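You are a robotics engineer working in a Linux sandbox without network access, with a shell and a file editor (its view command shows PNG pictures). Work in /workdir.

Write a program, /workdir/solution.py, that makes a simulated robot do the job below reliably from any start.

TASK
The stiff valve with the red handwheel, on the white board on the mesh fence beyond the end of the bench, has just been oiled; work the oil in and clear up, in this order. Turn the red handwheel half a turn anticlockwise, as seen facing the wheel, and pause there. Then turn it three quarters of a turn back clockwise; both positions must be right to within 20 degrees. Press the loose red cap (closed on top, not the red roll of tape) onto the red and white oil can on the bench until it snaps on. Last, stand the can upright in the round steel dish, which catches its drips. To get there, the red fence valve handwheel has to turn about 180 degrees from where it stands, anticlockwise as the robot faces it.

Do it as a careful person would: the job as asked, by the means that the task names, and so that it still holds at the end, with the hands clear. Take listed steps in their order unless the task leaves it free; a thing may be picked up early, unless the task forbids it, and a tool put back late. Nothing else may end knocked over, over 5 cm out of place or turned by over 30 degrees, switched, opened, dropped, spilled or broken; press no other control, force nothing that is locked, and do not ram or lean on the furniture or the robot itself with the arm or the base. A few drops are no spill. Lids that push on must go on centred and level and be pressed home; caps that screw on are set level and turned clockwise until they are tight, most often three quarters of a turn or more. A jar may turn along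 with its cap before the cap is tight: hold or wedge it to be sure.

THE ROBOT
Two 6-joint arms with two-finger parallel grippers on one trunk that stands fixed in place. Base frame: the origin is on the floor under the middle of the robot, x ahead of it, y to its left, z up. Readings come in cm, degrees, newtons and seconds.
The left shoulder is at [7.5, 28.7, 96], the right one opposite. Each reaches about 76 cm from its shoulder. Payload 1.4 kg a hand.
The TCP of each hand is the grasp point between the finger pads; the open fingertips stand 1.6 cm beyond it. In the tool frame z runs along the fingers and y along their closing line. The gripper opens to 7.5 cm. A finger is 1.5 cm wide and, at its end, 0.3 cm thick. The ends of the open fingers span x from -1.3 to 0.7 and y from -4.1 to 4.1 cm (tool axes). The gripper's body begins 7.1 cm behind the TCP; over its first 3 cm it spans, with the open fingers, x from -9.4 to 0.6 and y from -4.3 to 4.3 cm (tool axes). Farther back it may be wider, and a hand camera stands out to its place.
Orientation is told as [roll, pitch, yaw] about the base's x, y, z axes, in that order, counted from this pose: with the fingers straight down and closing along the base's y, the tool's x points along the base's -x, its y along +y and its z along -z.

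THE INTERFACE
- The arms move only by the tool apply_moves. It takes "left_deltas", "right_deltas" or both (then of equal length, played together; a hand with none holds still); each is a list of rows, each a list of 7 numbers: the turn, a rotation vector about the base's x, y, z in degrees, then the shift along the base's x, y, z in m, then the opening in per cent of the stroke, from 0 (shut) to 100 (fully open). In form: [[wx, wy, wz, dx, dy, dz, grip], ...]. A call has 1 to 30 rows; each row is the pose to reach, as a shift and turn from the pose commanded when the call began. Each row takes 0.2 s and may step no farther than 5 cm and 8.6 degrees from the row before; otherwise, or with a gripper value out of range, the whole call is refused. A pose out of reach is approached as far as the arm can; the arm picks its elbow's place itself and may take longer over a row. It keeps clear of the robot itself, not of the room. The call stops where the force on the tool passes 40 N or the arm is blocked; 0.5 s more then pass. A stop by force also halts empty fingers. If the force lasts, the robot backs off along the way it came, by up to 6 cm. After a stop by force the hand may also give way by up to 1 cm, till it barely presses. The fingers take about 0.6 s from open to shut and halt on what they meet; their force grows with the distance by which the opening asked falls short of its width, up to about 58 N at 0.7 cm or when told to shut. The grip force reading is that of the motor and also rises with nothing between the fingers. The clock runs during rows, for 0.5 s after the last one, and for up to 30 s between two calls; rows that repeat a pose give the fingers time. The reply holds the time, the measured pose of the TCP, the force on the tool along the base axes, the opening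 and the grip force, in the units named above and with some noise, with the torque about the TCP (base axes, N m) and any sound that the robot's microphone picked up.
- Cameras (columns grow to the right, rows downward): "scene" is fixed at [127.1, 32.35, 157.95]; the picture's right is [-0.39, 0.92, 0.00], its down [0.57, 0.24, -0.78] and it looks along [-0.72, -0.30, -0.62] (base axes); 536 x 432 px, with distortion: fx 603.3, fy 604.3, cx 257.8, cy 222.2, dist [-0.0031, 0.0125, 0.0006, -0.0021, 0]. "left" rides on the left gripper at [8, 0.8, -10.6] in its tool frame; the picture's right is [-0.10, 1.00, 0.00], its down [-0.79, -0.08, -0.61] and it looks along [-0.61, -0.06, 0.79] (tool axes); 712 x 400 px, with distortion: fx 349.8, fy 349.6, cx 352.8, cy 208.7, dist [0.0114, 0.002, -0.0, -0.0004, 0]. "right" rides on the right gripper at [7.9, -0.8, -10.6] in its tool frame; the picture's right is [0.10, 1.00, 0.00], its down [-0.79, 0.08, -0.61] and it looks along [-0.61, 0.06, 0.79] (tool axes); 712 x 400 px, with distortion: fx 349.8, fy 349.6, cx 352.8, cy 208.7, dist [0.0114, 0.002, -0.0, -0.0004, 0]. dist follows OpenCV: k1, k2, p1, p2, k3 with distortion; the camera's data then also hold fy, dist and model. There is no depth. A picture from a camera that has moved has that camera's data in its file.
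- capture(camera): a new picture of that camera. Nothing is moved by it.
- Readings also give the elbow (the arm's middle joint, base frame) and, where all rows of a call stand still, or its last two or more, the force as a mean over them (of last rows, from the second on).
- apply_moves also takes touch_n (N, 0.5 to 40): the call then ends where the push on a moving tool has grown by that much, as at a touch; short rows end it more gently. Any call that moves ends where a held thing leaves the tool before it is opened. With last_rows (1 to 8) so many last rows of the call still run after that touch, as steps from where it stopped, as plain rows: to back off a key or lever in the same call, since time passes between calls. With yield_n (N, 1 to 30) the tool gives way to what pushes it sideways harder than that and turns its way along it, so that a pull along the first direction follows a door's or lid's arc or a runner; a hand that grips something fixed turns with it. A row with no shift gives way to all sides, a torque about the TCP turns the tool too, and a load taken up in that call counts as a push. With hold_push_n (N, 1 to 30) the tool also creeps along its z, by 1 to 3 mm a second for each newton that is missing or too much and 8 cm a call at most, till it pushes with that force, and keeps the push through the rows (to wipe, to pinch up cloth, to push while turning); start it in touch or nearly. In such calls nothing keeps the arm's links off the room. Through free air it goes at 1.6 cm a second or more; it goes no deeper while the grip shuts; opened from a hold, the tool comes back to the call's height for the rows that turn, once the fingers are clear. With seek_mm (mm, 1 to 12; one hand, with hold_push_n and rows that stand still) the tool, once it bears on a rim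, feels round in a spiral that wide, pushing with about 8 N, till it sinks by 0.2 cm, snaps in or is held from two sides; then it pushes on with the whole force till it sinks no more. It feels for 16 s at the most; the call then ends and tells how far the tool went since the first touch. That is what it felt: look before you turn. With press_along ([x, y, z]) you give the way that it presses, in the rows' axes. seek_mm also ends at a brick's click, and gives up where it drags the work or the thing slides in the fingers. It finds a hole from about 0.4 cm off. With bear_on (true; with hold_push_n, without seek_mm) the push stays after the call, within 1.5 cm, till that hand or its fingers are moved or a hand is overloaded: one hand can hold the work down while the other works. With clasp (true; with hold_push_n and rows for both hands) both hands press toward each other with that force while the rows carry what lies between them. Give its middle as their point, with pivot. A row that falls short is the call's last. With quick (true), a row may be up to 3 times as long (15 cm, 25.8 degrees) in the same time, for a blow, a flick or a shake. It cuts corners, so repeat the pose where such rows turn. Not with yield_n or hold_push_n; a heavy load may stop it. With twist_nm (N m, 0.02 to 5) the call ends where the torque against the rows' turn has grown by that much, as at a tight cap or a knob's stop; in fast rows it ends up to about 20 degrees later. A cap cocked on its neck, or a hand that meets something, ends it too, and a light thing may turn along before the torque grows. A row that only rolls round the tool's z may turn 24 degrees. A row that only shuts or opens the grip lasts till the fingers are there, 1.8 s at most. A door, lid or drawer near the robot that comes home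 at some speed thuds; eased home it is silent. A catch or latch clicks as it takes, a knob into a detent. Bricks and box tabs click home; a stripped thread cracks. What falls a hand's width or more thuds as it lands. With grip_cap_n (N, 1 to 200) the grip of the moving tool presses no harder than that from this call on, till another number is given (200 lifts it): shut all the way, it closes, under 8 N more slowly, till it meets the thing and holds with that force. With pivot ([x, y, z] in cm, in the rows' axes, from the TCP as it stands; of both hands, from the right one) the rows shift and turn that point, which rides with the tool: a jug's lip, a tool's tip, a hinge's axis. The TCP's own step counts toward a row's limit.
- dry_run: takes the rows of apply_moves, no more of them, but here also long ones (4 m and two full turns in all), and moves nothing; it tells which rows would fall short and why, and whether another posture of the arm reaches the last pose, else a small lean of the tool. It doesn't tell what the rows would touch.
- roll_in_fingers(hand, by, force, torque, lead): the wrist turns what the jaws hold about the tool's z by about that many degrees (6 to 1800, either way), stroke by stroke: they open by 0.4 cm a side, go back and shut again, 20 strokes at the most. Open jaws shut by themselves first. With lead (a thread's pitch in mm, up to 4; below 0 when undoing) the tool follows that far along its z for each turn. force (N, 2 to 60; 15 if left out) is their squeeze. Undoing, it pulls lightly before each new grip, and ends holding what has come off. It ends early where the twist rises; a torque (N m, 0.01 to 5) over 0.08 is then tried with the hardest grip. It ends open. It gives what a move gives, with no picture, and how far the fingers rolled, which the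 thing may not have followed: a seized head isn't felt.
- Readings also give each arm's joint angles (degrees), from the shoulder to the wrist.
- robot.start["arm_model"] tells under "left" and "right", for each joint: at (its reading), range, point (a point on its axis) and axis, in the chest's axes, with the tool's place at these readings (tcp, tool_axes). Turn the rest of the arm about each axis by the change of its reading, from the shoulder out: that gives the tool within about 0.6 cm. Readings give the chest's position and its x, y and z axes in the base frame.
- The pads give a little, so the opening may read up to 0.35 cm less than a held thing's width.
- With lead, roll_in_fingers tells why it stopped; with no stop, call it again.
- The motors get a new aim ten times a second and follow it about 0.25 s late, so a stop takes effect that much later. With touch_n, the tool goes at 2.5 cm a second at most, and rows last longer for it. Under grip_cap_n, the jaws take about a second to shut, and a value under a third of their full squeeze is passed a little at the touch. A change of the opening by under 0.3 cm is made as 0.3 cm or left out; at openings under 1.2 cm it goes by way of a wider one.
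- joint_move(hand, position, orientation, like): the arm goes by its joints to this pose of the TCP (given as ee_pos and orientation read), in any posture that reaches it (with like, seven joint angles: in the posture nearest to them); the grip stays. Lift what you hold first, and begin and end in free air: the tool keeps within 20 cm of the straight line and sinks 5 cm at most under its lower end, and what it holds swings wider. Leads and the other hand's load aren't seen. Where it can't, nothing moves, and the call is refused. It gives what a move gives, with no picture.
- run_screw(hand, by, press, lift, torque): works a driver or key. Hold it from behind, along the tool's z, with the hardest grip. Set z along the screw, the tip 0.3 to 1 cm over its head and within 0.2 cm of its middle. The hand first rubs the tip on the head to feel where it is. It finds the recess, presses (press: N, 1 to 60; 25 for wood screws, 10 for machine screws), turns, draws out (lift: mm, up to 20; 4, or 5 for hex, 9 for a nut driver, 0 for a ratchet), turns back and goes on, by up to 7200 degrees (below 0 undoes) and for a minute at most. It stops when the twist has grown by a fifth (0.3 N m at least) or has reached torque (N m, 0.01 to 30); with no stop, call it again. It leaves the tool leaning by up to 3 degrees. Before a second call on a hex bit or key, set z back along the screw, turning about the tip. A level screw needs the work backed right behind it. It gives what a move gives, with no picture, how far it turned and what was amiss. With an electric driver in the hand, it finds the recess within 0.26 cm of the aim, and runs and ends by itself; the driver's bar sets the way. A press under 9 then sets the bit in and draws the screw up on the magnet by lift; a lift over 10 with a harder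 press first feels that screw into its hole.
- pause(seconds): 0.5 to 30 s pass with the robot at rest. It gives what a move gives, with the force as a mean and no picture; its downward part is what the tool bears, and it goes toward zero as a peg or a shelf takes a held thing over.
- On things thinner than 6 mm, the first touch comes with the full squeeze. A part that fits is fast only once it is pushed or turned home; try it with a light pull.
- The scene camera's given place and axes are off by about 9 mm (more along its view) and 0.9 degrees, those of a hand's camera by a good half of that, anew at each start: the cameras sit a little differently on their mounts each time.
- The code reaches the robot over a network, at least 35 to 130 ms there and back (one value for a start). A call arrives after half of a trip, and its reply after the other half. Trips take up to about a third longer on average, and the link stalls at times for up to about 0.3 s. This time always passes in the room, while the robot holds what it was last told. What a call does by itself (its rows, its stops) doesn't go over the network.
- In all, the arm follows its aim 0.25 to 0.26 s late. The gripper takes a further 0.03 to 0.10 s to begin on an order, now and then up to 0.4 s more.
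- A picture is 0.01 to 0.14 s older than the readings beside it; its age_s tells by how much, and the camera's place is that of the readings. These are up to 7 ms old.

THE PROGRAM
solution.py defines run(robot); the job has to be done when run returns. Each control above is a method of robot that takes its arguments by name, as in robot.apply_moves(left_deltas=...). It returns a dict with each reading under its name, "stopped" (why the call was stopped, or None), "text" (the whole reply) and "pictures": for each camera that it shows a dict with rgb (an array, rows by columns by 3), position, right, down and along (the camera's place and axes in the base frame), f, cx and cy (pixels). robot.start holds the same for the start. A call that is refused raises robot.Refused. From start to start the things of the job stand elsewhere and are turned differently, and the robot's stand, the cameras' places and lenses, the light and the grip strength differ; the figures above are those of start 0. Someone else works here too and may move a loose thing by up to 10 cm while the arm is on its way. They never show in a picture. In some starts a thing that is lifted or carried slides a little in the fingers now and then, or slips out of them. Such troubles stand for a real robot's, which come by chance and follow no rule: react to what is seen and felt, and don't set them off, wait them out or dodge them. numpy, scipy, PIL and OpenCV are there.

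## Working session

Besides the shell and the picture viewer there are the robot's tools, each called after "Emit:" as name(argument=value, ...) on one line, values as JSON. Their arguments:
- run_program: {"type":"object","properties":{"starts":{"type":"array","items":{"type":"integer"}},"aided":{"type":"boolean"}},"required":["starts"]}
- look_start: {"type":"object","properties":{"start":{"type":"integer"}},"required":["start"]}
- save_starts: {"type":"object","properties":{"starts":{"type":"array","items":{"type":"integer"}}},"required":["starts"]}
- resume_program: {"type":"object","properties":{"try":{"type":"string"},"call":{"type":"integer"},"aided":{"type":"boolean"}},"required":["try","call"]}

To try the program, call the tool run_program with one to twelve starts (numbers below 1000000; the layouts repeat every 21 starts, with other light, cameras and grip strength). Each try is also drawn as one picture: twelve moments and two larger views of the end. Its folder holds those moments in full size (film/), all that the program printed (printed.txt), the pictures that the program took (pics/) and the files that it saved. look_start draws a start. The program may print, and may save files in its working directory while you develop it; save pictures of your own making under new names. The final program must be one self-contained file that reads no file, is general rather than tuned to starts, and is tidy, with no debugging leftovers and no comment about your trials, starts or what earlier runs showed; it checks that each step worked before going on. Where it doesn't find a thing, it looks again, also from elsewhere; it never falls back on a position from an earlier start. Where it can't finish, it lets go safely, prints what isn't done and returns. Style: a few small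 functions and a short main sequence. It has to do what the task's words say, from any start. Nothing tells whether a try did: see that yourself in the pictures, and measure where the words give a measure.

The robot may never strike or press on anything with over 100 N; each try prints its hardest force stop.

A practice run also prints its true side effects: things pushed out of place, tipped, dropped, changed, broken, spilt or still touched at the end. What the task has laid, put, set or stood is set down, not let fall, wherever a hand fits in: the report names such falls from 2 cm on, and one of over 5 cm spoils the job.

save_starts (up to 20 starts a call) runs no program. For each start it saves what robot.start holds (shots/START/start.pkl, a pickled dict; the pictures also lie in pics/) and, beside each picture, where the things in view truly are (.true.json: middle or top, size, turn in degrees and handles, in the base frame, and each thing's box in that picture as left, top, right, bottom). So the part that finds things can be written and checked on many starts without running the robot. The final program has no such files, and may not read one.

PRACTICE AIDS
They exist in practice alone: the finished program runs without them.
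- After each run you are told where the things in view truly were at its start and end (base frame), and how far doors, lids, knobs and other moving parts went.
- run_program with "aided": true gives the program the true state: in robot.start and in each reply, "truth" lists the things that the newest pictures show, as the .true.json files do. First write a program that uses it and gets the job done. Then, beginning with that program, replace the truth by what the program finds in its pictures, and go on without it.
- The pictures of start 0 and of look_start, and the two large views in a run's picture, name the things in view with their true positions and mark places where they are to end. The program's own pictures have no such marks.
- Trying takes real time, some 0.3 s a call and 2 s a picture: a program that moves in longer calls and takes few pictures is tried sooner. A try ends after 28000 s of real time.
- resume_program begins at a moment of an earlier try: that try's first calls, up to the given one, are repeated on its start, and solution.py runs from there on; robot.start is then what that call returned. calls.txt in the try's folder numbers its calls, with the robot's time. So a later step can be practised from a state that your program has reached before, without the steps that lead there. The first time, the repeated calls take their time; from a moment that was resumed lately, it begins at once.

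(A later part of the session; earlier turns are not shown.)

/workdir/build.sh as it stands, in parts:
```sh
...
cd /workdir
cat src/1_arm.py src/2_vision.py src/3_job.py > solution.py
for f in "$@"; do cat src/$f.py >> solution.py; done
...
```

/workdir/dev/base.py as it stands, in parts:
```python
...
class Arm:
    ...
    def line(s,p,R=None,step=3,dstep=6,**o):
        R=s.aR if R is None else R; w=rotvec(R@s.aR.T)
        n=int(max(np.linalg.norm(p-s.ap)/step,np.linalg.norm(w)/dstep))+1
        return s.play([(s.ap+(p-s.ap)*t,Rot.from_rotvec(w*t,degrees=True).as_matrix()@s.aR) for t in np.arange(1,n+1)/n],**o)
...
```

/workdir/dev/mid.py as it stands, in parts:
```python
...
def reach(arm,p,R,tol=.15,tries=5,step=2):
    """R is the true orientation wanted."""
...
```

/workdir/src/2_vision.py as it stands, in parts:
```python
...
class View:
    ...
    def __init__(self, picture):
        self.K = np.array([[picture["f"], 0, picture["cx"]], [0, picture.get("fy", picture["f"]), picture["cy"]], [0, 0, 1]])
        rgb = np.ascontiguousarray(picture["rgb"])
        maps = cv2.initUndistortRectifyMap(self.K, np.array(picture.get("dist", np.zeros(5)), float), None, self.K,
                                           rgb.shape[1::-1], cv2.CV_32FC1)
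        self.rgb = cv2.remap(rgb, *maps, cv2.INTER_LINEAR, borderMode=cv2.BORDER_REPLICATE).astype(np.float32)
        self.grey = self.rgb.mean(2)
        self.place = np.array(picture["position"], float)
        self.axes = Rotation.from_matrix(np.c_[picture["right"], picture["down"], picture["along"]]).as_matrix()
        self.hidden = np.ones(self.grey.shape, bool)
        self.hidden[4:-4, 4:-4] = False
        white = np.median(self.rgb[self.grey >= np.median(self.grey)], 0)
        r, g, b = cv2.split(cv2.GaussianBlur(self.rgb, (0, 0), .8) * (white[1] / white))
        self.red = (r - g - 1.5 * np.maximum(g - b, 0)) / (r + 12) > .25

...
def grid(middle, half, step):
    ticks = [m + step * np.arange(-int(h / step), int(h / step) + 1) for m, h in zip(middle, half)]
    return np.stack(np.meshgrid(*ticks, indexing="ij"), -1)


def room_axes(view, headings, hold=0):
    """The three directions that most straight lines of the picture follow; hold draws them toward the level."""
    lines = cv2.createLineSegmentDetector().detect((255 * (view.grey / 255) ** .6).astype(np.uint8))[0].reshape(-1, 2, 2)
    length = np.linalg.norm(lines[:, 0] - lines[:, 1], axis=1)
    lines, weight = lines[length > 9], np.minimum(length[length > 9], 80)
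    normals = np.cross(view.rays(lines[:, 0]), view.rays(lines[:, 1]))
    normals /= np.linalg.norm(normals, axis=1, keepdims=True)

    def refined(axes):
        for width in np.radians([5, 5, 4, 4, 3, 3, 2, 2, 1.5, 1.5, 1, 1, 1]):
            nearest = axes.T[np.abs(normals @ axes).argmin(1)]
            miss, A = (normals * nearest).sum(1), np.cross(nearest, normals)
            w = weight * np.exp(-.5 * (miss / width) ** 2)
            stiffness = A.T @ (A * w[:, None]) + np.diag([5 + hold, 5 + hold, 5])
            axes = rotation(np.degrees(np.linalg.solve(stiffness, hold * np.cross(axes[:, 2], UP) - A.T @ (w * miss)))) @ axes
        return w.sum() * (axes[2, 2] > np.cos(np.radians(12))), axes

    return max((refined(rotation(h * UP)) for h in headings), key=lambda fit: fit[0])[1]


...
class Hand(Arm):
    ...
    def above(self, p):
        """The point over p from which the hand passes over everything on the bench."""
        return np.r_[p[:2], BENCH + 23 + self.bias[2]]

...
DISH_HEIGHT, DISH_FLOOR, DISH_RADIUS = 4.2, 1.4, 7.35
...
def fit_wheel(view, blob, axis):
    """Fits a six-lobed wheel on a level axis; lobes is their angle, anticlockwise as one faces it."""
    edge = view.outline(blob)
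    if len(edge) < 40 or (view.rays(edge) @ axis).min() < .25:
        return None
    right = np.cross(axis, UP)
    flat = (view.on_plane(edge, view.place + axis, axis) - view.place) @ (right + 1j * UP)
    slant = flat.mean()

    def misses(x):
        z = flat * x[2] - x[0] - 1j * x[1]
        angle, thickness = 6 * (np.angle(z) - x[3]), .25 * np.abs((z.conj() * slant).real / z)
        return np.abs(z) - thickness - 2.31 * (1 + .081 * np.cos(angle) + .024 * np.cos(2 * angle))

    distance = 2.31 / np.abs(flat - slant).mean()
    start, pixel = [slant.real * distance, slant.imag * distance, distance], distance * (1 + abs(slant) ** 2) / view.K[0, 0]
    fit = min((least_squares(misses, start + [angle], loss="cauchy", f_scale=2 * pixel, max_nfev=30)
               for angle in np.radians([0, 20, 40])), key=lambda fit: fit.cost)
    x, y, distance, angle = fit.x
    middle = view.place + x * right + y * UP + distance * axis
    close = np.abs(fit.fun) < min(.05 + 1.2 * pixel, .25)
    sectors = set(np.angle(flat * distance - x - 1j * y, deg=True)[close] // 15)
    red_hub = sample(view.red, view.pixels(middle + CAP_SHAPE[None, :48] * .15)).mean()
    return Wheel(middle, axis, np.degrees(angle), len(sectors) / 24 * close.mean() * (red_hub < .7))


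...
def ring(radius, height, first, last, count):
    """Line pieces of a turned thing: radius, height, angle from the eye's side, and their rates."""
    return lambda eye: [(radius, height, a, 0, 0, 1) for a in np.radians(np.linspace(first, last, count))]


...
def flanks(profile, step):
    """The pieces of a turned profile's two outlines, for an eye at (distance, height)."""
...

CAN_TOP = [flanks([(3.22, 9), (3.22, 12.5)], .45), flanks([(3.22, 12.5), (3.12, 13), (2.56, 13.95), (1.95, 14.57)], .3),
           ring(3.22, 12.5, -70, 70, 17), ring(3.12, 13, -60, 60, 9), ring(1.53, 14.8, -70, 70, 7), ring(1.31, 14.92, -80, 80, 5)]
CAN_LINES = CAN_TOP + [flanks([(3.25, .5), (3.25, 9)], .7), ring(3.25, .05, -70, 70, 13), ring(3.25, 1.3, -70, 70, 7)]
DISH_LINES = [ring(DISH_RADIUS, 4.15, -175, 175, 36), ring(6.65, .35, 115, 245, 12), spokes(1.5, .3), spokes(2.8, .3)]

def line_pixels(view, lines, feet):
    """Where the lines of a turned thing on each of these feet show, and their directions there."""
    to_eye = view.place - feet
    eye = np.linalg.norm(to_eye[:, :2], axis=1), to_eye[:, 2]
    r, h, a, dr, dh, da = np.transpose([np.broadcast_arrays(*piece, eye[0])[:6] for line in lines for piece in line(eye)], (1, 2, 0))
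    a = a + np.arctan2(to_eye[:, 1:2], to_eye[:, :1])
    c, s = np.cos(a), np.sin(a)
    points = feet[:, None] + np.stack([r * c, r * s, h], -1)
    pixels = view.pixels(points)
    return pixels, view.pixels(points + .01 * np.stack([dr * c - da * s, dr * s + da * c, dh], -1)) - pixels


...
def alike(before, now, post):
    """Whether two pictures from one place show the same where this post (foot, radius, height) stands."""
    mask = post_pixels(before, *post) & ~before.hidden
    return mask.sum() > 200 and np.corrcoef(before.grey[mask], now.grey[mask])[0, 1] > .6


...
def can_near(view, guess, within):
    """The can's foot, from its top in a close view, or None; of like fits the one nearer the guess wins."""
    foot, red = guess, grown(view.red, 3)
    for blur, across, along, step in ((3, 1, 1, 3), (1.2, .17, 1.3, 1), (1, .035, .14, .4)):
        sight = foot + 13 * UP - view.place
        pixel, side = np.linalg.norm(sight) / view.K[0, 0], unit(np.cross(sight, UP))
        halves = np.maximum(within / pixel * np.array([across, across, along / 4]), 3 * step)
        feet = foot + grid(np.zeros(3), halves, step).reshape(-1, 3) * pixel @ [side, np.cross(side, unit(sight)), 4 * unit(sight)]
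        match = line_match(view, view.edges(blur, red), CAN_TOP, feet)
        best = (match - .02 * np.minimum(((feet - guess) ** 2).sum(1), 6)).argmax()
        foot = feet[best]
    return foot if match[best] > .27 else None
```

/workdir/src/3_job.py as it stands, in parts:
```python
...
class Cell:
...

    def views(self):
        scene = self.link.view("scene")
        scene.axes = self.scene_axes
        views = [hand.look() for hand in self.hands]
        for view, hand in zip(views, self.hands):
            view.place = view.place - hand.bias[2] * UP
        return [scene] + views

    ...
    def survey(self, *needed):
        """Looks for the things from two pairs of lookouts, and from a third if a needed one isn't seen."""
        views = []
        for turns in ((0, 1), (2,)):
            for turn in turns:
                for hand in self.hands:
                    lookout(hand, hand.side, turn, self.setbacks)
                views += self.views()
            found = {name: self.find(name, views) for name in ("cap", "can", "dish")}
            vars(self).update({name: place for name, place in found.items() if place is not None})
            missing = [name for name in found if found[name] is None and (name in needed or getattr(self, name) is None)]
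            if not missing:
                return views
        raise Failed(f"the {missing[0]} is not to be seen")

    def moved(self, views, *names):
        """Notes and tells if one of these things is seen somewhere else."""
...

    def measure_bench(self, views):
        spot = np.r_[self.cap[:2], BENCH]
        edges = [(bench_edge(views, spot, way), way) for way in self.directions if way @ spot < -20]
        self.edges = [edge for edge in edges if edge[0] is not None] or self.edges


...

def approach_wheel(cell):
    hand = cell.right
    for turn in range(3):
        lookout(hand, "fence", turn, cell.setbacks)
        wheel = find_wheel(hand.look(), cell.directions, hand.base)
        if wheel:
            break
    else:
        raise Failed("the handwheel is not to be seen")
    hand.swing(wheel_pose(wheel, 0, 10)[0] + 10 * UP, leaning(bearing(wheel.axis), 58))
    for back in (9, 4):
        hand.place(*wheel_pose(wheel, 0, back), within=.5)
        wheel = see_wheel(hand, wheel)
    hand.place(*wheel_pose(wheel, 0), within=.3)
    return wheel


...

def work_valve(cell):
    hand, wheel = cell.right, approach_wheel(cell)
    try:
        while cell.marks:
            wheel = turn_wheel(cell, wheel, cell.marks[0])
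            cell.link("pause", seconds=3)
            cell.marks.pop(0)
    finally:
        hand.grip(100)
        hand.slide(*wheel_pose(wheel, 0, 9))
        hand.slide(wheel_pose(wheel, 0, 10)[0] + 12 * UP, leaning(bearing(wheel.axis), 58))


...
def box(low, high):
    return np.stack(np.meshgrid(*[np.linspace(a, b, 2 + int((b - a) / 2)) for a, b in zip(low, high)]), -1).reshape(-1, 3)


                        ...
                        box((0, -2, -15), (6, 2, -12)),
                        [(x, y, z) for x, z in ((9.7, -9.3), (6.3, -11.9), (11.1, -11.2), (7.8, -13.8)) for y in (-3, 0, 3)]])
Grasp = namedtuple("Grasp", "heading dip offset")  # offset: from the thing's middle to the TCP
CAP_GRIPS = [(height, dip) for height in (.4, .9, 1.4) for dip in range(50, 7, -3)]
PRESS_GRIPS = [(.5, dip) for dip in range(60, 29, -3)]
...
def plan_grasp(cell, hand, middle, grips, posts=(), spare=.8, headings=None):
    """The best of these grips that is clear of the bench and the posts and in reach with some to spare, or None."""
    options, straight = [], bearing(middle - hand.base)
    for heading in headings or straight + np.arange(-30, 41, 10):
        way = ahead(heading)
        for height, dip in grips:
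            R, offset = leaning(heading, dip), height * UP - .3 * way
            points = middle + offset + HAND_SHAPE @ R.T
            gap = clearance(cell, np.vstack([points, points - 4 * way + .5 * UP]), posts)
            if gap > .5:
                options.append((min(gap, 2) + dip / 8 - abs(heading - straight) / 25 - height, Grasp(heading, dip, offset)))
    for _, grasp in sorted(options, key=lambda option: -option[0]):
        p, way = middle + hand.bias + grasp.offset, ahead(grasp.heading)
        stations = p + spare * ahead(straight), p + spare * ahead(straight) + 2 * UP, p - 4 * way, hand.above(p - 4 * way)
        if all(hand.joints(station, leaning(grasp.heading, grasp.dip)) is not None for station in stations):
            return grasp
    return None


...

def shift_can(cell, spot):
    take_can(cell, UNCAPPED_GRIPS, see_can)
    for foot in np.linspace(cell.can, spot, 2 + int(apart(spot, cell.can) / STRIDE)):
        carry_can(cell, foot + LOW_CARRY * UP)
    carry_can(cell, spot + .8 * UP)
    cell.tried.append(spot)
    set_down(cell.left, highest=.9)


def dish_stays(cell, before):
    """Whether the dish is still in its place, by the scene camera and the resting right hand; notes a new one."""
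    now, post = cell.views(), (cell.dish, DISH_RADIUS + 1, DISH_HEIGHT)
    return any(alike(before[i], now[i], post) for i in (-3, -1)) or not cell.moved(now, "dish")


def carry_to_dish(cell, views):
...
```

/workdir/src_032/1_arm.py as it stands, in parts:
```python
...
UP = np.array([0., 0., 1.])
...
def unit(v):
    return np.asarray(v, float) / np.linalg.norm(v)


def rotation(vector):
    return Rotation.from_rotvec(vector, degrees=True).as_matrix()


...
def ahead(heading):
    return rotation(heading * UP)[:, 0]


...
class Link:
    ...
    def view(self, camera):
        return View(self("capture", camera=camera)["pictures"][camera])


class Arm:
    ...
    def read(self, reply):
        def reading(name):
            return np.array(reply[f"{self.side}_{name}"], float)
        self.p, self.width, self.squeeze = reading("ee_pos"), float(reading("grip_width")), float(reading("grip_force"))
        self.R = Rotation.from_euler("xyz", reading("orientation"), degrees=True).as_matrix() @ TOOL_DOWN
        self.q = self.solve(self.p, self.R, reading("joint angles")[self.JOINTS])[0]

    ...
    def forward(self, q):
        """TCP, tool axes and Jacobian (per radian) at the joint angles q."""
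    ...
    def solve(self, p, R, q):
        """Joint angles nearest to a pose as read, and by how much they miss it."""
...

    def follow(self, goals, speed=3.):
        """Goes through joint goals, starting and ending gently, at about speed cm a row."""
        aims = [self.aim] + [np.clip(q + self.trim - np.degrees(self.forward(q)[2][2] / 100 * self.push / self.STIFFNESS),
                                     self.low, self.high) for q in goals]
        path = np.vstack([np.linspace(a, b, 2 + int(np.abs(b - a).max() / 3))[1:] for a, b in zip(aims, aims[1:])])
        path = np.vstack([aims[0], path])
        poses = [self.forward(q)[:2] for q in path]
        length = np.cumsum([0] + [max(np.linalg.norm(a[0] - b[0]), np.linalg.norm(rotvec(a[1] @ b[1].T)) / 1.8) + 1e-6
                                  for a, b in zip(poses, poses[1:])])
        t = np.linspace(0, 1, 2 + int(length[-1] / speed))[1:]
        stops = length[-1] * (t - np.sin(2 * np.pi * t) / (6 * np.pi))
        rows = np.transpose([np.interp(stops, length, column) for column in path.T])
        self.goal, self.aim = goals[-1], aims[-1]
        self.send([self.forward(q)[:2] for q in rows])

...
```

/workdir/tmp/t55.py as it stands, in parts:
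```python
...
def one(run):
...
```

```bash
cd /workdir; python - <<'E'
def sub(f,a,b):
    s=open(f).read(); assert s.count(a)==1,(f,a,s.count(a)); open(f,'w').write(s.replace(a,b))
A,V,J='src/1_arm.py','src/2_vision.py','src/3_job.py'
sub(A,'''        aims = [self.aim] + [np.clip(q + self.trim - np.degrees(self.forward(q)[2][2] / 100 * self.push / self.STIFFNESS),
                                     self.low, self.high) for q in goals]
''','''        aims = [self.aim] + [self.aim_for(q) for q in goals]
''')
sub(A,'''    def follow(self, goals, speed=3.):
''','''    def aim_for(self, q):
        """What the joints must be told, to stand at q and push down as hard as is wanted."""
        torques = -self.forward(q)[2][2] / 100 * self.push
        return np.clip(q + self.trim + np.degrees(torques / self.STIFFNESS), self.low, self.high)

    def follow(self, goals, speed=3.):
''')
sub(V,'''        self.K = np.array([[picture["f"], 0, picture["cx"]], [0, picture.get("fy", picture["f"]), picture["cy"]], [0, 0, 1]])
''','''        fx, fy = picture["f"], picture.get("fy", picture["f"])
        self.K = np.array([[fx, 0, picture["cx"]], [0, fy, picture["cy"]], [0, 0, 1]])
''')
sub(V,'''    lines = cv2.createLineSegmentDetector().detect((255 * (view.grey / 255) ** .6).astype(np.uint8))[0].reshape(-1, 2, 2)
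''','''    brightened = (255 * (view.grey / 255) ** .6).astype(np.uint8)
    lines = cv2.createLineSegmentDetector().detect(brightened)[0].reshape(-1, 2, 2)
''')
sub(V,'''            axes = rotation(np.degrees(np.linalg.solve(stiffness, hold * np.cross(axes[:, 2], UP) - A.T @ (w * miss)))) @ axes
''','''            pull = hold * np.cross(axes[:, 2], UP) - A.T @ (w * miss)
            axes = rotation(np.degrees(np.linalg.solve(stiffness, pull))) @ axes
''')
sub(V,'''    start, pixel = [slant.real * distance, slant.imag * distance, distance], distance * (1 + abs(slant) ** 2) / view.K[0, 0]
''','''    start = [slant.real * distance, slant.imag * distance, distance]
    pixel = distance * (1 + abs(slant) ** 2) / view.K[0, 0]
''')
sub(V,'''CAN_TOP = [flanks([(3.22, 9), (3.22, 12.5)], .45), flanks([(3.22, 12.5), (3.12, 13), (2.56, 13.95), (1.95, 14.57)], .3),
           ring(3.22, 12.5, -70, 70, 17), ring(3.12, 13, -60, 60, 9), ring(1.53, 14.8, -70, 70, 7), ring(1.31, 14.92, -80, 80, 5)]
''','''CAN_TOP = [flanks([(3.22, 9), (3.22, 12.5)], .45), flanks([(3.22, 12.5), (3.12, 13), (2.56, 13.95), (1.95, 14.57)], .3),
           ring(3.22, 12.5, -70, 70, 17), ring(3.12, 13, -60, 60, 9),
           ring(1.53, 14.8, -70, 70, 7), ring(1.31, 14.92, -80, 80, 5)]
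''')
sub(V,'''    r, h, a, dr, dh, da = np.transpose([np.broadcast_arrays(*piece, eye[0])[:6] for line in lines for piece in line(eye)], (1, 2, 0))
''','''    pieces = [np.broadcast_arrays(*piece, eye[0])[:6] for line in lines for piece in line(eye)]
    r, h, a, dr, dh, da = np.transpose(pieces, (1, 2, 0))
''')
sub(V,'''        feet = foot + grid(np.zeros(3), halves, step).reshape(-1, 3) * pixel @ [side, np.cross(side, unit(sight)), 4 * unit(sight)]
''','''        ways = [side, np.cross(side, unit(sight)), 4 * unit(sight)]
        feet = foot + grid(np.zeros(3), halves, step).reshape(-1, 3) * pixel @ ways
''')
sub(J,'''            missing = [name for name in found if found[name] is None and (name in needed or getattr(self, name) is None)]
''','''            missing = [name for name in found if (found[name] if name in needed else getattr(self, name)) is None]
''')
sub(J,'''    return np.stack(np.meshgrid(*[np.linspace(a, b, 2 + int((b - a) / 2)) for a, b in zip(low, high)]), -1).reshape(-1, 3)
''','''    return np.array(list(product(*[np.linspace(a, b, 2 + int((b - a) / 2)) for a, b in zip(low, high)])))
''')
sub(J,'''                        [(x, y, z) for x, z in ((9.7, -9.3), (6.3, -11.9), (11.1, -11.2), (7.8, -13.8)) for y in (-3, 0, 3)]])
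''','''                        [(x, y, z) for x, z in ((9.7, -9.3), (6.3, -11.9), (11.1, -11.2), (7.8, -13.8))
                         for y in (-3, 0, 3)]])
''')
sub(J,'''                options.append((min(gap, 2) + dip / 8 - abs(heading - straight) / 25 - height, Grasp(heading, dip, offset)))
''','''                merit = min(gap, 2) + dip / 8 - abs(heading - straight) / 25 - height
                options.append((merit, Grasp(heading, dip, offset)))
''')
sub(J,'''        stations = p + spare * ahead(straight), p + spare * ahead(straight) + 2 * UP, p - 4 * way, hand.above(p - 4 * way)
''','''        beyond, behind = p + spare * ahead(straight), p - 4 * way
        stations = beyond, beyond + 2 * UP, behind, hand.above(behind)
''')
sub(J,'''def dish_stays(cell, before):
    """Whether the dish is still in its place, by the scene camera and the resting right hand; notes a new one."""
    now, post = cell.views(), (cell.dish, DISH_RADIUS + 1, DISH_HEIGHT)
    return any(alike(before[i], now[i], post) for i in (-3, -1)) or not cell.moved(now, "dish")
''','''def dish_stays(cell, before):
    """Whether the dish is still where these views showed it; if not, its new place is noted."""
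    now, post = cell.views(), (cell.dish, DISH_RADIUS + 1, DISH_HEIGHT)
    resting = zip(before[-3::2], now[::2])  # the scene camera and the right hand's
    return any(alike(*pair, post) for pair in resting) or not cell.moved(now, "dish")
''')
sub(J,'''    def views(self):
''','''    def views(self):
        """New pictures from the scene camera, the left hand and the right hand."""
''')
sub(J,'''    def measure_bench(self, views):
''','''    def measure_bench(self, views):
        """Notes the bench's edges on the robot's side of the cap, beyond which a hand may hang lower."""
''')
sub(J,'''def approach_wheel(cell):
''','''def approach_wheel(cell):
    """Finds the red handwheel and puts the open right hand round it."""
''')
sub(J,'''def work_valve(cell):
''','''def work_valve(cell):
    """Turns the wheel to each mark in turn, pauses there, and backs off."""
''')
sub(J,'''def shift_can(cell, spot):
''','''def shift_can(cell, spot):
    """Moves the uncapped can out of the way, or into reach."""
''')
E
./build.sh; awk 'length>120{print FILENAME": "FNR": "length}' src/[123]*.py; python - <<'E'
import ast,re
s=open('/workdir/solution.py').read();t=ast.parse(s)
names=set()
for n in ast.walk(t):
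    if isinstance(n,(ast.FunctionDef,ast.ClassDef)): names.add(n.name)
    if isinstance(n,ast.Name) and isinstance(n.ctx,ast.Store): names.add(n.id)
    if isinstance(n,ast.Attribute) and isinstance(n.ctx,ast.Store): names.add(n.attr)
    if isinstance(n,ast.alias): names.add(n.asname or n.name)
print([n for n in names if len(re.findall(r'\b'+n+r'\b',s))<2])
print(sorted(((n.end_lineno-n.lineno+1,n.name) for n in ast.walk(t) if isinstance(n,ast.FunctionDef)),reverse=True)[:8])
E
grep -n "open(\|print(" solution.py; ./build.sh hooks
```

```text
1186 solution.py
['run', '__call__']
[(31, 'fit_cap'), (25, 'fit_wheel'), (21, 'take'), (20, 'room_axes'), (19, 'plan_grasp'), (18, 'free_spots'), (17, 'plan_capping'), (17, 'cap_can')]
1181:            print(f"Setback in {name}: {why}.")
1186:    print(f"Not done: {', '.join(left)}." if left else "All done.")
1252 solution.py
```

Emit:
run_program(starts=[104,71,88,112,113,114,115,116,117,118,119,120], aided=true)

```text
start 104: the program ran to its end; ended at 404 s after 342 calls; force stops 0; side effects: none; picture: runs/034_start104/film.png
truly, at the start (base frame, cm): red fence valve handwheel middle [44.5, -34.8, 68.4], turned to 360.0 degrees (shut 0.0, open 1440.0); penetrating oil can middle [64.4, 11.9, 80.1], turned 135.0 degrees; steel parts dish middle [57.7, 33.4, 74.1], turned 125.0 degrees
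truly, at the end (base frame, cm): red fence valve handwheel middle [44.5, -34.8, 68.4], turned to 268.0 degrees (shut 0.0, open 1440.0); penetrating oil can middle [57.2, 32.7, 81.5], turned 157.0 degrees; steel parts dish middle [57.7, 33.4, 74.1], turned 125.0 degrees; lid middle [57.2, 32.7, 88.7], turned 159.0 degrees
truly, parts that move: red fence valve handwheel turns from 0 (shut) to 1440 (open) degrees: 360 at the start, 268 to 539.9 on the way, 268 at the end; red tie tab turns from 0 (shut) to 25 (open) degrees: -0 at the start, -0 to -0 on the way, -0 at the end; yellow cable tie tail turns from 0 (shut) to 30 (open) degrees: -0 at the start, -0 to -0 on the way, -0 at the end; green bench valve handwheel turns from 0 (shut) to 1440 (open) degrees: 0 at the start, 0 to 0 on the way, 0 at the end; fittings drawer slides from 0 (shut) to 340 (open) mm: 0 at the start, 0 to 0 on the way, 0 at the end; relief valve ring slides from 0 (shut) to 6 (open) mm: -0 at the start, -0 to -0 on the way, -0 at the end
Setback in capping the can: things have been moved.
Setback in standing the can in the dish: things have been moved.
Setback in standing the can in the dish: things have been moved.
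All done.

start 71: the program ran to its end; ended at 276 s after 237 calls; force stops 0; side effects: none; picture: runs/034_start71/film.png
truly, at the start (base frame, cm): red fence valve handwheel middle [44.5, -27.8, 68.4], turned to 360.0 degrees (shut 0.0, open 1440.0); penetrating oil can middle [63.3, 24.8, 80.1], turned -87.0 degrees; steel parts dish middle [57.1, 37.6, 74.1], turned -45.0 degrees; red tie tab middle [56.1, -29.5, 76.9], turned to -0.0 degrees (shut 0.0, open 25.0)
truly, at the end (base frame, cm): red fence valve handwheel middle [44.5, -27.8, 68.4], turned to 268.9 degrees (shut 0.0, open 1440.0); penetrating oil can middle [57.2, 37.5, 81.5], turned -74.0 degrees; steel parts dish middle [57.1, 37.6, 74.1], turned -45.0 degrees; lid middle [57.2, 37.5, 88.7], turned 148.0 degrees
truly, parts that move: red fence valve handwheel turns from 0 (shut) to 1440 (open) degrees: 360 at the start, 268.9 to 540.5 on the way, 268.9 at the end; red tie tab turns from 0 (shut) to 25 (open) degrees: -0 at the start, -0 to -0 on the way, -0 at the end; yellow cable tie tail turns from 0 (shut) to 30 (open) degrees: -0 at the start, -0 to -0 on the way, -0 at the end; green bench valve handwheel turns from 0 (shut) to 1440 (open) degrees: 0 at the start, 0 to 0 on the way, 0 at the end; fittings drawer slides from 0 (shut) to 340 (open) mm: 0 at the start, 0 to 0 on the way, 0 at the end
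All done.

start 88: the program ran to its end; ended at 398 s after 328 calls; force stops 0; side effects: none; picture: runs/034_start88/film.png
truly, at the start (base frame, cm): red fence valve handwheel middle [44.5, -34.8, 68.4], turned to 360.0 degrees (shut 0.0, open 1440.0); penetrating oil can middle [65.1, 11.2, 80.1], turned 135.0 degrees; steel parts dish middle [53.1, 36.3, 74.1], turned -22.0 degrees
truly, at the end (base frame, cm): red fence valve handwheel middle [44.5, -34.8, 68.4], turned to 268.8 degrees (shut 0.0, open 1440.0); penetrating oil can middle [53.5, 36.0, 81.5], turned 161.0 degrees; steel parts dish middle [53.1, 36.3, 74.1], turned -22.0 degrees; lid middle [53.5, 36.0, 88.7], turned 132.0 degrees
truly, parts that move: red fence valve handwheel turns from 0 (shut) to 1440 (open) degrees: 360 at the start, 268.8 to 539.4 on the way, 268.8 at the end; red tie tab turns from 0 (shut) to 25 (open) degrees: -0 at the start, -0 to -0 on the way, -0 at the end; yellow cable tie tail turns from 0 (shut) to 30 (open) degrees: -0 at the start, -0 to -0 on the way, -0 at the end; green bench valve handwheel turns from 0 (shut) to 1440 (open) degrees: 0 at the start, 0 to 0 on the way, 0 at the end; fittings drawer slides from 0 (shut) to 340 (open) mm: 0 at the start, 0 to 0 on the way, 0 at the end
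Setback in capping the can: stopped in row 1 (left hand): the held thing left the tool; the commanded pose is now the measured one.
Setback in standing the can in the dish: the can has slid in the fingers.
All done.

start 112: the program ran to its end; ended at 317 s after 277 calls; force stops 0; side effects: none; picture: runs/034_start112/film.png
truly, at the start (base frame, cm): red fence valve handwheel middle [44.5, -27.8, 68.4], turned to 360.0 degrees (shut 0.0, open 1440.0); penetrating oil can middle [60.7, 22.6, 80.1], turned 130.0 degrees; steel parts dish middle [50.7, 36.3, 74.1], turned -117.0 degrees; red tie tab middle [56.1, -29.5, 76.9], turned to -0.0 degrees (shut 0.0, open 25.0)
truly, at the end (base frame, cm): red fence valve handwheel middle [44.5, -27.8, 68.4], turned to 268.4 degrees (shut 0.0, open 1440.0); penetrating oil can middle [50.8, 36.7, 81.5], turned 143.0 degrees; steel parts dish middle [50.7, 36.3, 74.1], turned -116.0 degrees; lid middle [50.8, 36.7, 88.7], turned 149.0 degrees
truly, parts that move: red fence valve handwheel turns from 0 (shut) to 1440 (open) degrees: 360 at the start, 268.4 to 540 on the way, 268.4 at the end; red tie tab turns from 0 (shut) to 25 (open) degrees: -0 at the start, -0 to -0 on the way, -0 at the end; yellow cable tie tail turns from 0 (shut) to 30 (open) degrees: -0 at the start, -0 to -0 on the way, -0 at the end; green bench valve handwheel turns from 0 (shut) to 1440 (open) degrees: 0 at the start, 0 to 0 on the way, 0 at the end; fittings drawer slides from 0 (shut) to 340 (open) mm: 0 at the start, 0 to 0 on the way, 0 at the end
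All done.

start 113: the program ran to its end; ended at 289 s after 259 calls; force stops 0; side effects: none; picture: runs/034_start113/film.png
truly, at the start (base frame, cm): red fence valve handwheel middle [44.5, -27.8, 68.4], turned to 360.0 degrees (shut 0.0, open 1440.0); penetrating oil can middle [63.3, 24.8, 80.1], turned -87.0 degrees; steel parts dish middle [57.1, 37.6, 74.1], turned -45.0 degrees; red tie tab middle [56.1, -29.5, 76.9], turned to -0.0 degrees (shut 0.0, open 25.0)
truly, at the end (base frame, cm): red fence valve handwheel middle [44.5, -27.8, 68.4], turned to 269.4 degrees (shut 0.0, open 1440.0); penetrating oil can middle [56.8, 37.9, 81.5], turned -72.0 degrees; steel parts dish middle [57.1, 37.6, 74.1], turned -45.0 degrees; lid middle [56.8, 37.9, 88.7], turned 149.0 degrees
truly, parts that move: red fence valve handwheel turns from 0 (shut) to 1440 (open) degrees: 360 at the start, 269.4 to 539.4 on the way, 269.4 at the end; red tie tab turns from 0 (shut) to 25 (open) degrees: -0 at the start, -0 to -0 on the way, -0 at the end; yellow cable tie tail turns from 0 (shut) to 30 (open) degrees: -0 at the start, -0 to -0 on the way, -0 at the end; green bench valve handwheel turns from 0 (shut) to 1440 (open) degrees: 0 at the start, 0 to 0 on the way, 0 at the end; fittings drawer slides from 0 (shut) to 340 (open) mm: 0 at the start, 0 to 0 on the way, 0 at the end
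All done.

start 114: the program ran to its end; ended at 264 s after 231 calls; force stops 0; side effects: none; picture: runs/034_start114/film.png
truly, at the start (base frame, cm): red fence valve handwheel middle [40.9, -38.4, 68.4], turned to 360.0 degrees (shut 0.0, open 1440.0); penetrating oil can middle [53.0, 16.8, 80.1], turned 142.0 degrees; steel parts dish middle [46.2, 30.4, 74.1], turned 36.0 degrees
truly, at the end (base frame, cm): red fence valve handwheel middle [40.9, -38.4, 68.4], turned to 266.1 degrees (shut 0.0, open 1440.0); penetrating oil can middle [47.1, 30.4, 81.5], turned 158.0 degrees; steel parts dish middle [46.2, 30.4, 74.1], turned 36.0 degrees; lid middle [47.1, 30.4, 88.7], turned 150.0 degrees
truly, parts that move: red fence valve handwheel turns from 0 (shut) to 1440 (open) degrees: 360 at the start, 266.1 to 543 on the way, 266.1 at the end; red tie tab turns from 0 (shut) to 25 (open) degrees: -0 at the start, -0 to -0 on the way, -0 at the end; yellow cable tie tail turns from 0 (shut) to 30 (open) degrees: -0 at the start, -0 to -0 on the way, -0 at the end; green bench valve handwheel turns from 0 (shut) to 1440 (open) degrees: 0 at the start, 0 to 0 on the way, 0 at the end
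All done.

start 115: the program ran to its end; ended at 285 s after 243 calls; force stops 0; side effects: none; picture: runs/034_start115/film.png
truly, at the start (base frame, cm): red fence valve handwheel middle [40.9, -31.3, 68.4], turned to 360.0 degrees (shut 0.0, open 1440.0); penetrating oil can middle [48.8, 20.8, 80.1], turned -46.0 degrees; steel parts dish middle [49.6, 41.6, 74.1], turned -78.0 degrees; red tie tab middle [52.5, -33.1, 76.9], turned to -0.0 degrees (shut 0.0, open 25.0)
truly, at the end (base frame, cm): red fence valve handwheel middle [40.9, -31.3, 68.4], turned to 266.4 degrees (shut 0.0, open 1440.0); penetrating oil can middle [49.8, 41.1, 81.5], turned -18.0 degrees; steel parts dish middle [49.6, 41.6, 74.1], turned -78.0 degrees; lid middle [49.8, 41.1, 88.7], turned 159.0 degrees
truly, parts that move: red fence valve handwheel turns from 0 (shut) to 1440 (open) degrees: 360 at the start, 266.4 to 541.4 on the way, 266.4 at the end; red tie tab turns from 0 (shut) to 25 (open) degrees: -0 at the start, -0 to -0 on the way, -0 at the end; yellow cable tie tail turns from 0 (shut) to 30 (open) degrees: -0 at the start, -0 to -0 on the way, -0 at the end; green bench valve handwheel turns from 0 (shut) to 1440 (open) degrees: 0 at the start, 0 to 0 on the way, 0 at the end; fittings drawer slides from 0 (shut) to 340 (open) mm: 0 at the start, 0 to 0 on the way, 0 at the end
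All done.

start 116: the program ran to its end; ended at 330 s after 284 calls; force stops 0; side effects: none; picture: runs/034_start116/film.png
truly, at the start (base frame, cm): red fence valve handwheel middle [44.5, -34.8, 68.4], turned to 360.0 degrees (shut 0.0, open 1440.0); penetrating oil can middle [64.4, 11.9, 80.1], turned 135.0 degrees; steel parts dish middle [54.6, 35.8, 74.1], turned -113.0 degrees; red tie tab middle [56.1, -36.6, 76.9], turned to -0.0 degrees (shut 0.0, open 25.0)
truly, at the end (base frame, cm): red fence valve handwheel middle [44.5, -34.8, 68.4], turned to 268.2 degrees (shut 0.0, open 1440.0); penetrating oil can middle [54.9, 35.2, 81.5], turned 157.0 degrees; steel parts dish middle [54.6, 35.8, 74.1], turned -113.0 degrees; lid middle [54.9, 35.2, 88.7], turned 142.0 degrees
truly, parts that move: red fence valve handwheel turns from 0 (shut) to 1440 (open) degrees: 360 at the start, 268.2 to 540.6 on the way, 268.2 at the end; red tie tab turns from 0 (shut) to 25 (open) degrees: -0 at the start, -0 to -0 on the way, -0 at the end; yellow cable tie tail turns from 0 (shut) to 30 (open) degrees: -0 at the start, -0 to -0 on the way, -0 at the end; green bench valve handwheel turns from 0 (shut) to 1440 (open) degrees: 0 at the start, 0 to 0 on the way, 0 at the end; fittings drawer slides from 0 (shut) to 340 (open) mm: 0 at the start, 0 to 0 on the way, 0 at the end
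All done.

start 117: the program ran to its end; ended at 324 s after 272 calls; force stops 0; side effects: none; picture: runs/034_start117/film.png
truly, at the start (base frame, cm): red fence valve handwheel middle [40.9, -38.4, 68.4], turned to 360.0 degrees (shut 0.0, open 1440.0); penetrating oil can middle [60.2, 13.1, 80.1], turned -5.0 degrees; steel parts dish middle [62.5, 32.0, 74.1], turned 121.0 degrees; red tie tab middle [52.5, -40.2, 76.9], turned to -0.0 degrees (shut 0.0, open 25.0); lid middle [66.5, 1.4, 74.3], turned 135.0 degrees
truly, at the end (base frame, cm): red fence valve handwheel middle [40.9, -38.4, 68.4], turned to 267.9 degrees (shut 0.0, open 1440.0); penetrating oil can middle [62.0, 31.5, 81.5], turned 12.0 degrees; steel parts dish middle [62.5, 32.0, 74.1], turned 121.0 degrees; lid middle [62.0, 31.5, 88.7], turned 147.0 degrees
truly, parts that move: red fence valve handwheel turns from 0 (shut) to 1440 (open) degrees: 360 at the start, 267.9 to 540.3 on the way, 267.9 at the end; red tie tab turns from 0 (shut) to 25 (open) degrees: -0 at the start, -0 to -0 on the way, -0 at the end; yellow cable tie tail turns from 0 (shut) to 30 (open) degrees: -0 at the start, -0 to -0 on the way, -0 at the end; green bench valve handwheel turns from 0 (shut) to 1440 (open) degrees: 0 at the start, 0 to 0 on the way, 0 at the end; relief valve ring slides from 0 (shut) to 6 (open) mm: -0 at the start, -0 to -0 on the way, -0 at the end
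All done.

start 118: the program ran to its end; ended at 315 s after 276 calls; force stops 0; side effects: none; picture: runs/034_start118/film.png
truly, at the start (base frame, cm): red fence valve handwheel middle [40.9, -38.4, 68.4], turned to 360.0 degrees (shut 0.0, open 1440.0); penetrating oil can middle [57.0, 19.2, 80.1], turned -151.0 degrees; steel parts dish middle [47.0, 32.2, 74.1], turned 61.0 degrees; red tie tab middle [52.5, -40.2, 76.9], turned to -0.0 degrees (shut 0.0, open 25.0)
truly, at the end (base frame, cm): red fence valve handwheel middle [40.9, -38.4, 68.4], turned to 268.4 degrees (shut 0.0, open 1440.0); penetrating oil can middle [47.4, 31.7, 81.5], turned -142.0 degrees; steel parts dish middle [47.0, 32.2, 74.1], turned 61.0 degrees; lid middle [47.4, 31.7, 88.7], turned 157.0 degrees
truly, parts that move: red fence valve handwheel turns from 0 (shut) to 1440 (open) degrees: 360 at the start, 268.4 to 540.9 on the way, 268.4 at the end; red tie tab turns from 0 (shut) to 25 (open) degrees: -0 at the start, -0 to -0 on the way, -0 at the end; yellow cable tie tail turns from 0 (shut) to 30 (open) degrees: -0 at the start, -0 to -0 on the way, -0 at the end; green bench valve handwheel turns from 0 (shut) to 1440 (open) degrees: 0 at the start, 0 to 0 on the way, 0 at the end
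Setback in standing the can in the dish: the can has slid in the fingers.
All done.

start 119: the program ran to its end; ended at 331 s after 287 calls; force stops 0; side effects: none; picture: runs/034_start119/film.png
truly, at the start (base frame, cm): red fence valve handwheel middle [40.9, -31.3, 68.4], turned to 360.0 degrees (shut 0.0, open 1440.0); penetrating oil can middle [61.2, 15.2, 80.1], turned 135.0 degrees; steel parts dish middle [50.3, 29.9, 74.1], turned -27.0 degrees; red tie tab middle [52.5, -33.1, 76.9], turned to -0.0 degrees (shut 0.0, open 25.0); lid middle [66.5, 8.5, 74.3], turned 135.0 degrees
truly, at the end (base frame, cm): red fence valve handwheel middle [40.9, -31.3, 68.4], turned to 268.3 degrees (shut 0.0, open 1440.0); penetrating oil can middle [50.3, 30.0, 81.5], turned 150.0 degrees; steel parts dish middle [50.3, 29.9, 74.1], turned -27.0 degrees; lid middle [50.3, 30.0, 88.7], turned 153.0 degrees
truly, parts that move: red fence valve handwheel turns from 0 (shut) to 1440 (open) degrees: 360 at the start, 268.3 to 541.1 on the way, 268.3 at the end; red tie tab turns from 0 (shut) to 25 (open) degrees: -0 at the start, -0 to -0 on the way, -0 at the end; yellow cable tie tail turns from 0 (shut) to 30 (open) degrees: -0 at the start, -0 to -0 on the way, -0 at the end; green bench valve handwheel turns from 0 (shut) to 1440 (open) degrees: 0 at the start, 0 to 0 on the way, 0 at the end; fittings drawer slides from 0 (shut) to 340 (open) mm: 0 at the start, 0 to 0 on the way, 0 at the end
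All done.

start 120: the program ran to its end; ended at 273 s after 240 calls; force stops 0; side effects: none; picture: runs/034_start120/film.png
truly, at the start (base frame, cm): red fence valve handwheel middle [44.5, -34.8, 68.4], turned to 360.0 degrees (shut 0.0, open 1440.0); penetrating oil can middle [57.6, 21.8, 80.1], turned -131.0 degrees; steel parts dish middle [62.7, 36.3, 74.1], turned -140.0 degrees; red tie tab middle [56.1, -36.6, 76.9], turned to -0.0 degrees (shut 0.0, open 25.0)
truly, at the end (base frame, cm): red fence valve handwheel middle [44.5, -34.8, 68.4], turned to 267.8 degrees (shut 0.0, open 1440.0); penetrating oil can middle [61.4, 35.3, 81.5], turned -118.0 degrees; steel parts dish middle [62.7, 36.3, 74.1], turned -140.0 degrees; lid middle [61.4, 35.3, 88.7], turned 160.0 degrees
truly, parts that move: red fence valve handwheel turns from 0 (shut) to 1440 (open) degrees: 360 at the start, 267.8 to 540.6 on the way, 267.8 at the end; red tie tab turns from 0 (shut) to 25 (open) degrees: -0 at the start, -0 to -0 on the way, -0 at the end; yellow cable tie tail turns from 0 (shut) to 30 (open) degrees: -0 at the start, -0 to -0 on the way, -0 at the end; green bench valve handwheel turns from 0 (shut) to 1440 (open) degrees: 0 at the start, 0 to 0 on the way, 0 at the end; fittings drawer slides from 0 (shut) to 340 (open) mm: 0 at the start, 0 to 0 on the way, 0 at the end
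All done.
```

```bash
cd /workdir && cat build.sh && ./build.sh && wc -l solution.py && grep -n "hook\|HOOK\|open(\|truth\|imwrite\|pickle" solution.py; python3 -c "import ast;ast.parse(open('/workdir/solution.py').read());print('ok')"
```

```text
#!/bin/sh
cd /workdir
cat src/1_arm.py src/2_vision.py src/3_job.py > solution.py
for f in "$@"; do cat src/$f.py >> solution.py; done
python -m py_compile solution.py && wc -l solution.py
1186 solution.py
1186 solution.py
ok
```

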